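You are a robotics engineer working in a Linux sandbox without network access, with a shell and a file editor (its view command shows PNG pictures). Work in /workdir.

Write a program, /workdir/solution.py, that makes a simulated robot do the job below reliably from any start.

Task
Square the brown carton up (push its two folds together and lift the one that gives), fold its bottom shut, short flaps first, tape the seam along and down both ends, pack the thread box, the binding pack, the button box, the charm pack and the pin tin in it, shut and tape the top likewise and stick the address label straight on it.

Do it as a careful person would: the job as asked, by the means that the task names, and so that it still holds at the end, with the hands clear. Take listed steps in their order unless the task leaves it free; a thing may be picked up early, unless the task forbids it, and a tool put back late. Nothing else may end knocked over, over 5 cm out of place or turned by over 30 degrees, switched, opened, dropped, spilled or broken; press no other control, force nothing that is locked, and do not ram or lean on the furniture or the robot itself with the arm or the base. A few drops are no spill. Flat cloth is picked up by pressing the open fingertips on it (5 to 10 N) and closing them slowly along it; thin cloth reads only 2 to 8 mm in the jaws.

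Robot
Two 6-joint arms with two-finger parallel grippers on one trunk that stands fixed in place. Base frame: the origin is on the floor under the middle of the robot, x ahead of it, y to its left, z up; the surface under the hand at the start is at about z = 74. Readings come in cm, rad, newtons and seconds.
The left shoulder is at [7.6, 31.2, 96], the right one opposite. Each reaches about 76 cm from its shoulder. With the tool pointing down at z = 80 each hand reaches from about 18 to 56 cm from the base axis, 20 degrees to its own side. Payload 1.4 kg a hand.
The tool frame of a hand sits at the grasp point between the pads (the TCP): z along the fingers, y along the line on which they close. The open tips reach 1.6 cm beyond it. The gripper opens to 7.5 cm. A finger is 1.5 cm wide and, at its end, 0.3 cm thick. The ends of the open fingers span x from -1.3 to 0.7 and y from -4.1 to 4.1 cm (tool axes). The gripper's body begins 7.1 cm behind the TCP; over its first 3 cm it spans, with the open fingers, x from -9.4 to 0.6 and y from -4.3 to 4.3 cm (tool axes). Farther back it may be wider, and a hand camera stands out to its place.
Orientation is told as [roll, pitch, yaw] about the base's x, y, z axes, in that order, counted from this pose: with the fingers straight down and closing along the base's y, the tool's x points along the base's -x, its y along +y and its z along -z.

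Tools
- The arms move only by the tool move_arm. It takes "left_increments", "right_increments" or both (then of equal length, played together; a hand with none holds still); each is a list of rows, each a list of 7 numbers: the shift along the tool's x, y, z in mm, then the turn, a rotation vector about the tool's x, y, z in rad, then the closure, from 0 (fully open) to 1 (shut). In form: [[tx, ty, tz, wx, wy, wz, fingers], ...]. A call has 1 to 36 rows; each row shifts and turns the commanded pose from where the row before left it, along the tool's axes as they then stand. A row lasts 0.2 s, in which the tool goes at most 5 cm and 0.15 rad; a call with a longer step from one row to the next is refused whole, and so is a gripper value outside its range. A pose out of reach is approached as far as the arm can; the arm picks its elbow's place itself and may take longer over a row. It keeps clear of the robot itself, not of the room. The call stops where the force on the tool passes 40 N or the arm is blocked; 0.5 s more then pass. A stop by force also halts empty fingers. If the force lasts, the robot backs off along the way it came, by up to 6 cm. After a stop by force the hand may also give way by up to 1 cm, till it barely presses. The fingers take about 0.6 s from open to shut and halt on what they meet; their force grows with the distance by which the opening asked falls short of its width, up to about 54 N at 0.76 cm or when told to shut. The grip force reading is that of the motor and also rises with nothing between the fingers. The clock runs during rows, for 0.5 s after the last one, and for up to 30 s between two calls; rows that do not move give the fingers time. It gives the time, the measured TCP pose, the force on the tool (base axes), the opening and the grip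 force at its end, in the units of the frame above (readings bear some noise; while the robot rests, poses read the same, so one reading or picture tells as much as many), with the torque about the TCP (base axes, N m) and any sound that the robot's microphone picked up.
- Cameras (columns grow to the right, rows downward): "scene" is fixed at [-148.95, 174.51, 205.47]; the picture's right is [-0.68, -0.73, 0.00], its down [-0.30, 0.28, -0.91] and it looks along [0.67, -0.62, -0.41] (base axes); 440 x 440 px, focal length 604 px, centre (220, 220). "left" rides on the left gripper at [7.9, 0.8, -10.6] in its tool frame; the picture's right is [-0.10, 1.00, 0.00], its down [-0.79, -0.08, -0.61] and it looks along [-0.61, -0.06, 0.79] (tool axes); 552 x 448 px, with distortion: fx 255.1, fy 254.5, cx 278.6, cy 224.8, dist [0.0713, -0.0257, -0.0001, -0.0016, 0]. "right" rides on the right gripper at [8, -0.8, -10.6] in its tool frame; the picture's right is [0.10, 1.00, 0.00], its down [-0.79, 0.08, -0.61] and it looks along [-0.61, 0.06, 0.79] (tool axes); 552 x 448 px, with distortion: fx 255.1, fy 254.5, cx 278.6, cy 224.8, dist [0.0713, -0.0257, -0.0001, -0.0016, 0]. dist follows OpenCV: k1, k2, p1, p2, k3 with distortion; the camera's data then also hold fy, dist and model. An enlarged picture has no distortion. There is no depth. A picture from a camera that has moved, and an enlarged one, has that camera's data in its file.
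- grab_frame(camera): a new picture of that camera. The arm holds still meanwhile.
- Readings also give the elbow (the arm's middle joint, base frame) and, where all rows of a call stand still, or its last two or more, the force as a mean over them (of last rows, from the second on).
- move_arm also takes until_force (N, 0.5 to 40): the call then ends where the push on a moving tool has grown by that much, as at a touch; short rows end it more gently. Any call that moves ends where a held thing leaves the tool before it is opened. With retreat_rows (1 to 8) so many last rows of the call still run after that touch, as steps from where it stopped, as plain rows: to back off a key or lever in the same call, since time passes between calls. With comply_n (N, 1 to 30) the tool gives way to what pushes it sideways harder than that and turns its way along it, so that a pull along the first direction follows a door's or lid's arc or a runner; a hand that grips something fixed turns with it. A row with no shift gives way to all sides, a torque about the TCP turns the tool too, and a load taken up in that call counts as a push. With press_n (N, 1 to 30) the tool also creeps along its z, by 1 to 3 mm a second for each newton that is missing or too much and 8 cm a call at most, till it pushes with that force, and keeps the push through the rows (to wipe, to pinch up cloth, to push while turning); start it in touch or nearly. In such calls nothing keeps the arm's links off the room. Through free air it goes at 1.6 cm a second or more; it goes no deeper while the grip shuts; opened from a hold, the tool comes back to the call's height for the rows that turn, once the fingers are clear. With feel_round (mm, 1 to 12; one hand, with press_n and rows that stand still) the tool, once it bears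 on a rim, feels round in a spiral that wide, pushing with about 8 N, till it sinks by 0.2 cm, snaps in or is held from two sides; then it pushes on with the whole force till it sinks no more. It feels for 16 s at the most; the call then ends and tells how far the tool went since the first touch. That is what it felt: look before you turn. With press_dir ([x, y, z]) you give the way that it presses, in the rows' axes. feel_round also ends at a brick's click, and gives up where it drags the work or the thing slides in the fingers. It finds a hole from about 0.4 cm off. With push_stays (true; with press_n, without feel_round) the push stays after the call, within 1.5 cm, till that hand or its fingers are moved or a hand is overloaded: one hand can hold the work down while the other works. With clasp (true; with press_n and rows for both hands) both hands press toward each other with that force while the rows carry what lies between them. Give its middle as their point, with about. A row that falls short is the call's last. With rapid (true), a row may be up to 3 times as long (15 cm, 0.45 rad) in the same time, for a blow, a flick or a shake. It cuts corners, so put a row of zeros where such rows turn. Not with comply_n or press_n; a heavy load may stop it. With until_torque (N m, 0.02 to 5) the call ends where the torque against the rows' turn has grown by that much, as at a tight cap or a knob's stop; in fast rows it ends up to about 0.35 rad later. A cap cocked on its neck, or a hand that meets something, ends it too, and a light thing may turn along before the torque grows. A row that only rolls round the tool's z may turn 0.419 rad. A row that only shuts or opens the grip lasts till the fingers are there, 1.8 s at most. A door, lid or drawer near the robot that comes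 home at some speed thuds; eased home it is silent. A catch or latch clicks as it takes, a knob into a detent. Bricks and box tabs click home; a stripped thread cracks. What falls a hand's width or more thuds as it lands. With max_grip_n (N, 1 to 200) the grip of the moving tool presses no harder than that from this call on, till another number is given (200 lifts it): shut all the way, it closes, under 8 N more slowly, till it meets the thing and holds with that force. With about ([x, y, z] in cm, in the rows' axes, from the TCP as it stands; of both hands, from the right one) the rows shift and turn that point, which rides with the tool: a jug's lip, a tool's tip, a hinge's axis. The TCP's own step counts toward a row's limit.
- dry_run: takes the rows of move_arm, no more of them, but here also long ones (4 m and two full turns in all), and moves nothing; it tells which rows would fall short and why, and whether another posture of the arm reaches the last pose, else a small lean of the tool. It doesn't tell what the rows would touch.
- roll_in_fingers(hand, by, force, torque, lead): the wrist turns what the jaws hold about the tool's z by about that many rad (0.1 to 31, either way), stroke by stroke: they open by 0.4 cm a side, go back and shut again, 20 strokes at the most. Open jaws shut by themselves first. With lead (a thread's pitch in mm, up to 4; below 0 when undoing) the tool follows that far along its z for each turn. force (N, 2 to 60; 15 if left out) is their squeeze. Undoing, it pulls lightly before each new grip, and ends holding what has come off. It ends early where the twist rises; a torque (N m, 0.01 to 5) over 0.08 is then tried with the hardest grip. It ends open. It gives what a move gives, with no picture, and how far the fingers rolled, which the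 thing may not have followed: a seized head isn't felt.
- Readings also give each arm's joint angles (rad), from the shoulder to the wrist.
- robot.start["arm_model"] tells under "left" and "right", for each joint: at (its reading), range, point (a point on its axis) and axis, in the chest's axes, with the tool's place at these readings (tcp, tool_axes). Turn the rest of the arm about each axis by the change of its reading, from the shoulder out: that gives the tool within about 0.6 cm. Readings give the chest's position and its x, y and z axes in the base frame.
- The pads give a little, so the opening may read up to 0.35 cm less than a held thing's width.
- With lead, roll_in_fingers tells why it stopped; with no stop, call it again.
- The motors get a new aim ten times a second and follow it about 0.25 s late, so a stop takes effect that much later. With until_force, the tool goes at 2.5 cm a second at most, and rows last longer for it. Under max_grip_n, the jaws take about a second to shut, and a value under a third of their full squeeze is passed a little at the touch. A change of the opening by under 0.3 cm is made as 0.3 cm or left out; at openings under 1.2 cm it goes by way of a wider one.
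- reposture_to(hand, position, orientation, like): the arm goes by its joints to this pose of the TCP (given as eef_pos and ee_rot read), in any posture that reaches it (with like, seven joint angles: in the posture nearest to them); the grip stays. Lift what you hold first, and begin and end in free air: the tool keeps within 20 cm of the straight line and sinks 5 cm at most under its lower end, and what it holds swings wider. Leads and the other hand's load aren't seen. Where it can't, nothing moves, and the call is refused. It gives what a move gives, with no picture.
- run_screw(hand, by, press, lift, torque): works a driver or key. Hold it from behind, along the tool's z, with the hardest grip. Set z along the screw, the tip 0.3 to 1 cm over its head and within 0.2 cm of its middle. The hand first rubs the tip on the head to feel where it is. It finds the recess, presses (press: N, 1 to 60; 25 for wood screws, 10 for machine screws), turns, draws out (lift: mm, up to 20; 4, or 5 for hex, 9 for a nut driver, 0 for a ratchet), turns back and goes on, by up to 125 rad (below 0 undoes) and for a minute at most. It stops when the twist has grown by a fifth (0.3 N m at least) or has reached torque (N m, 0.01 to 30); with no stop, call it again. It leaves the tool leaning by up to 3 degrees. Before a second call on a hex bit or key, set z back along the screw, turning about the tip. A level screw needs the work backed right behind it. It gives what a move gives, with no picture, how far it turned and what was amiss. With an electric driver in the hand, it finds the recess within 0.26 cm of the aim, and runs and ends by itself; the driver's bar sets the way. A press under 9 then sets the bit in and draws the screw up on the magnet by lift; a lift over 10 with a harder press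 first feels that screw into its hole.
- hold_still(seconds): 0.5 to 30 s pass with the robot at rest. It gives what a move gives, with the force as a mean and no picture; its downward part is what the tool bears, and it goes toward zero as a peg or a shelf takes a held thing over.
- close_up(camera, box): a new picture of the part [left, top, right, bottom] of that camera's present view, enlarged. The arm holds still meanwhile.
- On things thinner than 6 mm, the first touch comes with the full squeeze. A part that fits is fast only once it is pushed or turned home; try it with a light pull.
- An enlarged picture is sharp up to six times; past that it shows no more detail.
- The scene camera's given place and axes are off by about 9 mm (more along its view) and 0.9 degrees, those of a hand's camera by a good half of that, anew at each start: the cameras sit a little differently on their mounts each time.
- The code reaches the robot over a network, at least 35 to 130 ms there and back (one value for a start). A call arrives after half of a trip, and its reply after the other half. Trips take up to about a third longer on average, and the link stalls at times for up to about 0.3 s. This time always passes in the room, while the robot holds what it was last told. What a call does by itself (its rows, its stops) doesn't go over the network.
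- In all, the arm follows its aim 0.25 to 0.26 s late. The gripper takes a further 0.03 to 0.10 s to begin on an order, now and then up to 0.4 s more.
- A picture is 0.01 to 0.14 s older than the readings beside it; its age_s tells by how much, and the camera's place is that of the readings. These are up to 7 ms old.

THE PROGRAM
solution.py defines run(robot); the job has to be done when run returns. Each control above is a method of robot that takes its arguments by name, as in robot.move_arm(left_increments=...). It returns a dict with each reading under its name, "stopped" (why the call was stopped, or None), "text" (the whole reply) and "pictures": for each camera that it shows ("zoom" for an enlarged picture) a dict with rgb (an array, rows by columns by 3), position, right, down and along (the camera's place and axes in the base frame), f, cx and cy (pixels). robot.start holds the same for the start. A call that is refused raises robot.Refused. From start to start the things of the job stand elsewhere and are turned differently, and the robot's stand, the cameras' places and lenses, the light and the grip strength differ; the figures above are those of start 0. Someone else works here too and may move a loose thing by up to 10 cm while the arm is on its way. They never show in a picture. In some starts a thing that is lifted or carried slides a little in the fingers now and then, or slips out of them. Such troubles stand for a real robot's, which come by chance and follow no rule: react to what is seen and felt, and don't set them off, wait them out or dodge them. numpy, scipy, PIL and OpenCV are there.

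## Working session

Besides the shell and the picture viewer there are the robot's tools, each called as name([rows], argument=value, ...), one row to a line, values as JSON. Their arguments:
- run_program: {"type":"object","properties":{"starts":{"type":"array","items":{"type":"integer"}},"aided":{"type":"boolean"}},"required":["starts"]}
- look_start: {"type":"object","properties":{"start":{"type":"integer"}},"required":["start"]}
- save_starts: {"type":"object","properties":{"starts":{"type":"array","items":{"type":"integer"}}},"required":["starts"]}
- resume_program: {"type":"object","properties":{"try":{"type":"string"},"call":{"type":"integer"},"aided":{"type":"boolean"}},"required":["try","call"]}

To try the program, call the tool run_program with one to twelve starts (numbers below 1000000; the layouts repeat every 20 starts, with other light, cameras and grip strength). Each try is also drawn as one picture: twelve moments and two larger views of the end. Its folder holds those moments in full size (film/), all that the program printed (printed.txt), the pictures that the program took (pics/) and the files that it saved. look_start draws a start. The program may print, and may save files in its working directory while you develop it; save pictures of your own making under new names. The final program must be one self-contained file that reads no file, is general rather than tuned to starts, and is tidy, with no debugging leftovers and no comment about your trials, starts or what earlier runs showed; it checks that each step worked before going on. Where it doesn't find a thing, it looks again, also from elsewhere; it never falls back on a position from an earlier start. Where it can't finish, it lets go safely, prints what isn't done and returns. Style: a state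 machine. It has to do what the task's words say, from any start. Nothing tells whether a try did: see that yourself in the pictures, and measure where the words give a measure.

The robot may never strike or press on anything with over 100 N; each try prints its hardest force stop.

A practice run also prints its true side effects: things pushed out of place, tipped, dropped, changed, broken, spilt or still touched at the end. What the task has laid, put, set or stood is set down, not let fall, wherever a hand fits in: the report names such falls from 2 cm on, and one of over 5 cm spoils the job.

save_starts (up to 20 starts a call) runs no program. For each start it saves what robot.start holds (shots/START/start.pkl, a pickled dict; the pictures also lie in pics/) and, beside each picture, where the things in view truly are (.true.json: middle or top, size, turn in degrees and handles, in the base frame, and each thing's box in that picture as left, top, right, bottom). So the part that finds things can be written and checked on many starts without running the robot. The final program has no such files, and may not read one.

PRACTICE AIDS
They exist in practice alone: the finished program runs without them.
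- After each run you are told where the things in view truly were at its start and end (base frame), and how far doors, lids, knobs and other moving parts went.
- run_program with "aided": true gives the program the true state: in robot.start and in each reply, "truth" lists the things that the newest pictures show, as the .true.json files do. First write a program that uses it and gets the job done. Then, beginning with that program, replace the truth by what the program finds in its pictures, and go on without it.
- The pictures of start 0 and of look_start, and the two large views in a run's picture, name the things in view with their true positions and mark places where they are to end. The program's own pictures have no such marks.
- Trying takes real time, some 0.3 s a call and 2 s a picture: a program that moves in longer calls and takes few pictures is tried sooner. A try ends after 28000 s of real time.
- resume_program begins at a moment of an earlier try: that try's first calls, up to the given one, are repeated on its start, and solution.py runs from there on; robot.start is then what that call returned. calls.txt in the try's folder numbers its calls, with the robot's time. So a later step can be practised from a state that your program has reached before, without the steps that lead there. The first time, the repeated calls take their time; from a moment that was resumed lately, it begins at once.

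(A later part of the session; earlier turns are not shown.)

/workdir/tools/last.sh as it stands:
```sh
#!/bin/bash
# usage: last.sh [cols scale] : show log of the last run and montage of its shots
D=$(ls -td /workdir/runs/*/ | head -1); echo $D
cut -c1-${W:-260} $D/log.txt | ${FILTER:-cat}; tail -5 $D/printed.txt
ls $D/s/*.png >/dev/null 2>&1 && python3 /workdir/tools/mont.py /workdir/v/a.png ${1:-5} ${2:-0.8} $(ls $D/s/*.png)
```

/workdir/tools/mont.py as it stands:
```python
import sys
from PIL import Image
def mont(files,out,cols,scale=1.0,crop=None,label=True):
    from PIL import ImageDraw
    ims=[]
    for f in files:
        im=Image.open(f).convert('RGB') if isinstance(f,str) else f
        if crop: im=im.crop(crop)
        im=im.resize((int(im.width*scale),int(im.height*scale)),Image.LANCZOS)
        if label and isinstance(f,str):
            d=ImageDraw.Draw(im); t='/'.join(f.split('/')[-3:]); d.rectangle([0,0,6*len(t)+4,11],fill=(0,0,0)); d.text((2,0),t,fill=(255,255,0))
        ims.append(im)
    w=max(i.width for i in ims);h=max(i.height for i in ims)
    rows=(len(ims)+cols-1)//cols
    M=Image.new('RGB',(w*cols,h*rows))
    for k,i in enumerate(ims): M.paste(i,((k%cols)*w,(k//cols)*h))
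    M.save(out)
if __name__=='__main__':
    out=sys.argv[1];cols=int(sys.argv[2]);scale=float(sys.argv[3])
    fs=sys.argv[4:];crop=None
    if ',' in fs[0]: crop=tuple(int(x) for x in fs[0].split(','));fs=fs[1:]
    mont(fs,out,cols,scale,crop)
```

```bash
cd /workdir; W=230 FILTER="sed -e s/gun.*tilt.0;// -e /roll/d" tools/last.sh 6 0.55
```

```text
/workdir/runs/054_start16/
packed [42.51 -7.38 79.2 ] 150.0 bbf=90 btf=1 bw=91 ftf=0 lbf=89 ltf=0 lw=88 rtf=0 rw=88
shorts [41.46 -7.32 79.2 ] 152.0 bbf=90 btf=1 bw=91 ftf=0 ltf=83 lw=88 rbf=89 rtf=86 rw=88
checkpoint shorts call 304
[326 t=631.3] longs: carton [45.3, -1.0, 79.2] yaw -29.0 tilt 90; bbf=90 btf=1 bw=90 ftf=51 ltf=87 lw=89 rbf=89 rtf=87 rw=89 |l e[-0.1 -0.  -0.5] F[ 0. -0. -1.] o0.0 |r e[ 0.2 -0.   0.1] F[0. 0. 0.] o0.0
[347 t=657.1] longs: carton [46.1, -0.6, 79.3] yaw -32.0 tilt 90; bbf=89 btf=50 bw=90 ftf=51 ltf=87 lw=89 rbf=89 rtf=87 rw=89 |l e[-0.2  0.2 -0.2] F[-1.  0. -0.] o0.0 |r e[ 0.1  0.1 -0.2] F[3. 0. 1.] o0.0
longs [41.77 -7.53 79.3 ] 148.0 bbf=89 btf=50 bw=90 ftf=51 ltf=87 lw=89 rbf=89 rtf=87 rw=89
[361 t=685.5] straddle: carton [46.0, -0.6, 79.2] yaw -32.0 tilt 90;  bbf=90 btf=90 bw=90 ftf=90 ltf=90 lw=89 rbf=89 rtf=90 rw=89 |l e[-0.7  0.3 -0.1] F[-0.  0. 22.] o5.07 |r e[-0.1 -0.  -0.
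checkpoint before call 363
   ! 364 heard: rip
wall [-12.92  -0.03  -1.06]
   ! 365 heard: rip, snap, rip
   ! 367 heard: rip
[371 t=708.7] corner: carton [46.0, -0.6, 79.2] yaw -32.0 tilt 90; gun [54.6, -16.1, 99.8] yaw 115.0 tilt 91; bbf=90 btf=90 bw=90 ftf=90 ltf=90 lw=89 rbf=89 rtf=90 rw=89 |l e[-0.7  0.3 -0.1] F[-0.  2. 23.] o5.03 |r e[0.1 0.  0.4] 
   ! 372 heard: rip
   ! 375 heard: rip
   ! 376 heard: rip
   ! 377 heard: rip
[378 t=717.4] top: carton [46.0, -0.6, 79.2] yaw -32.0 tilt 90; gun [48.0, -12.1, 100.2] yaw -28.0 tilt 90; bbf=90 btf=90 bw=90 ftf=90 ltf=90 lw=89 rbf=89 rtf=90 rw=89 |l e[-0.7  0.3 -0.1] F[ 0.  2. 23.] o5.03 |r e[-0.2  0.1  0.2]
checkpoint top call 378
   ! 383 heard: rip, rip
   ! 384 heard: rip
   ! 385 heard: rip
   ! 386 heard: rip
   ! 387 heard: rip
[388 t=740.1] near: carton [46.0, -0.6, 79.2] yaw -32.0 tilt 90; gun [28.0, 0.1, 99.0] yaw -34.0 tilt 90; bbf=90 btf=90 bw=90 ftf=90 ltf=90 lw=89 rbf=89 rtf=90 rw=89 |l e[-0.1  0.1 -0.3] F[ 1. -2. 18.] o0.0 |r e[ 0.2 -0.2 -0. ] F[
   ! 392 heard: rip
   ! 393 heard: rip
   ! 394 heard: snap, rip
[395 t=750.0] down: carton [46.0, -0.6, 79.2] yaw -32.0 tilt 90; gun [24.2, 2.7, 91.0] yaw -31.0 tilt 90; bbf=90 btf=90 bw=90 ftf=90 ltf=90 lw=89 rbf=89 rtf=90 rw=89 |l e[-0.1  0.1 -0.3] F[ 0. -0. 19.] o0.0 |r e[-0.3  0.1  0. ] F[
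47 [13.56  0.04 -1.12]
   ! 397 heard: snap
52 [13.51 -0.32 -0.78]
[399 t=755.4] off: carton [46.1, -0.6, 79.2] yaw -32.0 tilt 90; gun [24.7, 2.5, 92.4] yaw -33.0 tilt 90; bbf=90 btf=90 bw=90 ftf=90 ltf=90 lw=89 rbf=89 rtf=90 rw=89 |l e[-0.1  0.1 -0.3] F[ 1.  0. 19.] o0.0 |r e[ 0.2 -0.  -0.3] F[ 
[401 t=759.3] end: carton [47.6, 6.2, 85.3] yaw -31.0 tilt 114; gun [24.4, 2.8, 92.4] yaw -32.0 tilt 90; bbf=90 btf=90 bw=90 ftf=90 ltf=90 lw=89 rbf=89 rtf=90 rw=89 |l e[ 0.3  0.2 -1.5] F[ 0. -1. -3.] o0.0 |r e[-0.1  0.2 -0.3] F[-
checkpoint end call 401
   ! 402 heard: thud
closed [38.4  42.61 80.81] 168.0 bbf=90 btf=90 bw=90 ftf=90 ltf=90 lw=89 rtf=90 rw=89
checkpoint closed call 414
eye 5.488131598700604
eye -21.801870331926004
```

View /workdir/v/a.png

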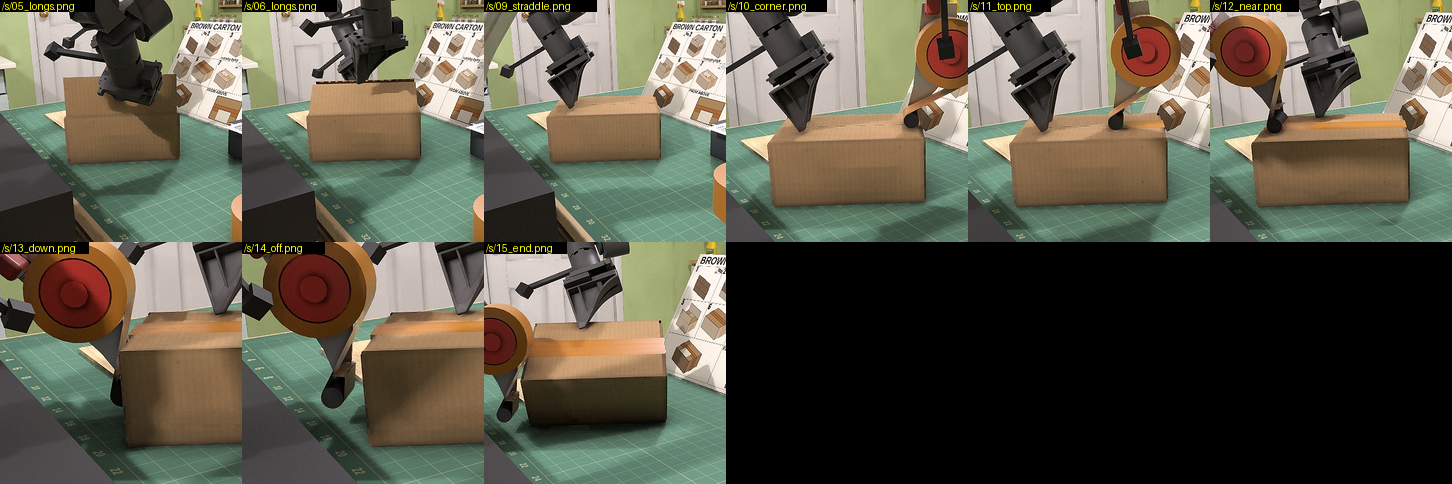

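```bash
cd /workdir; grep -A14 '^wall' runs/054*/log.txt | cut -c1-150; grep -B12 'down:' runs/054*/log.txt | cut -c1-150;  grep -A8 '^wall' runs/04[01]*/log.txt | cut -c1-170 | head -24
```

```text
wall [-12.92  -0.03  -1.06]
   ! 365 heard: rip, snap, rip
    roll [-13.    0.9  96. ] [-12.9  -0.2   1.2] extra [-0.1  0.3  1.5] F [-7.  1. -6.] 2.18
    roll [-13.    2.9  96. ] [-12.8  -0.1   3.1] extra [-0.1  0.7  1.6] F [-7.  0. -6.] 2.21
   ! 367 heard: rip
    roll [-13.    4.2  96. ] [-12.8  -0.1   4.3] extra [-0.1  0.9  1.6] F [-7. -1. -6.] 2.21
    roll [-13.    4.5  96. ] [-13.    0.1   5. ] extra [-0.1  0.4  1.1] F [-4. -2. -6.] 2.18
    roll [-13.    6.6  95. ] [-13.4  -0.    6.6] extra [0.1 0.3 0.7] F [-0.  0. -5.] 2.18
    roll [-9.8  6.6 92. ] [-9.8 -0.1  7. ] extra [ 0.  -0.1  0.1] F [-1. -0. -4.] 2.18
[371 t=708.7] corner: carton [46.0, -0.6, 79.2] yaw -32.0 tilt 90; gun [54.6, -16.1, 99.8] yaw 115.0 tilt 91; bbf=90 btf=90 bw=90 ftf=90 ltf=90 lw=89 
   ! 372 heard: rip
    roll [-9.   6.6 90. ] [-9.9  0.1  6.9] extra [ 0.4 -0.4  0.1] F [1. 1. 6.] 2.18
    roll [-9.   6.6 90. ] [-9.8  0.   6.9] extra [ 0.8 -0.4  0.2] F [0. 1. 7.] 2.18
    roll [-9.   6.6 90. ] [-9.8 -0.   6.9] extra [ 1.1 -0.4  0.5] F [1. 1. 7.] 2.18
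   ! 375 heard: rip
   ! 387 heard: rip
    roll [10.   6.6 45. ] [9.7 0.4 6.7] extra [1.1 0.7 0.8] F [-3.  0.  8.] 2.18
[388 t=740.1] near: carton [46.0, -0.6, 79.2] yaw -32.0 tilt 90; gun [28.0, 0.1, 99.0] yaw -34.0 tilt 90; bbf=90 btf=90 bw=90 ftf=90 ltf=90 lw=89 rbf=
    roll [10.6  6.6 45. ] [10.5  0.   6.5] extra [0.8 0.6 0.6] F [-1.  4. -4.] 2.18
    roll [13.6  6.4 43. ] [13.7 -0.3  6.5] extra [1.4 1.5 1.2] F [-2.  2. -4.] 2.18
    roll [13.6  4.6 42. ] [14.  -0.4  4.9] extra [0.9 1.3 0.6] F [-1.  0. -5.] 2.18
   ! 392 heard: rip
    roll [13.   3.4 42. ] [13.6 -0.1  3.2] extra [ 0.7  1.  -0.6] F [ 6.  2. -2.] 2.18
   ! 393 heard: rip
    roll [13.   1.2 42. ] [13.6 -0.1  1.1] extra [1.4 1.8 0.1] F [ 7.  0. -2.] 2.18
   ! 394 heard: snap, rip
    roll [13. -1. 42.] [13.6 -0.1 -1.1] extra [2.1 2.7 0.8] F [ 7.  1. -2.] 2.18
[395 t=750.0] down: carton [46.0, -0.6, 79.2] yaw -32.0 tilt 90; gun [24.2, 2.7, 91.0] yaw -31.0 tilt 90; bbf=90 btf=90 bw=90 ftf=90 ltf=90 lw=89 rbf=
```

```bash
cd /workdir && ls && wc -l src/*.py exp/common.py exp/dev.py && cat tools/b.sh tools/build.py tools/last.sh
```

```text
exp
pics
runs
shots
solution.py
src
start0
tools
v
  109 src/10_base.py
  147 src/20_arm.py
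   65 src/25_space.py
  209 src/30_view.py
  187 src/40_rig.py
   50 src/60_steps.py
   25 src/62_gun.py
  277 exp/common.py
   61 exp/dev.py
 1130 total
#!/bin/bash
cd /workdir && python3 tools/build.py exp/common.py "$@" && python3 tools/dry.py > /tmp/dry.txt 2>&1; grep WARN /tmp/dry.txt | cut -c1-200 | tail -${N:-12}; grep -v WARN /tmp/dry.txt | grep -vE '^ +[~^]+$' | grep -E -A1 'in run|^Trouble|Error|dry ok' | cut -c1-220 | tail -5
import sys,glob
parts=[open(f).read() for f in sorted(glob.glob('/workdir/src/*.py'))]
extra=sys.argv[1:]
if extra: parts+=[open('/workdir/exp/dev.py').read()]+[open(f).read() for f in extra]
src=''.join(parts).rstrip()+'\n'
compile(src,'solution.py','exec')
open('/workdir/solution.py','w').write(src)

import os,base64,zlib
if os.environ.get('CP'):
    run,tag=os.environ['CP'].split(':'); f=glob.glob(f'/workdir/runs/{run}*/cp_{tag}.pkl')[0]
    open('/workdir/solution.py','a').write('\nSTATE=%r\n'%base64.b64encode(zlib.compress(open(f,'rb').read())))
#!/bin/bash
# usage: last.sh [cols scale] : show log of the last run and montage of its shots
D=$(ls -td /workdir/runs/*/ | head -1); echo $D
cut -c1-${W:-260} $D/log.txt | ${FILTER:-cat}; tail -5 $D/printed.txt
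ls $D/s/*.png >/dev/null 2>&1 && python3 /workdir/tools/mont.py /workdir/v/a.png ${1:-5} ${2:-0.8} $(ls $D/s/*.png)
```

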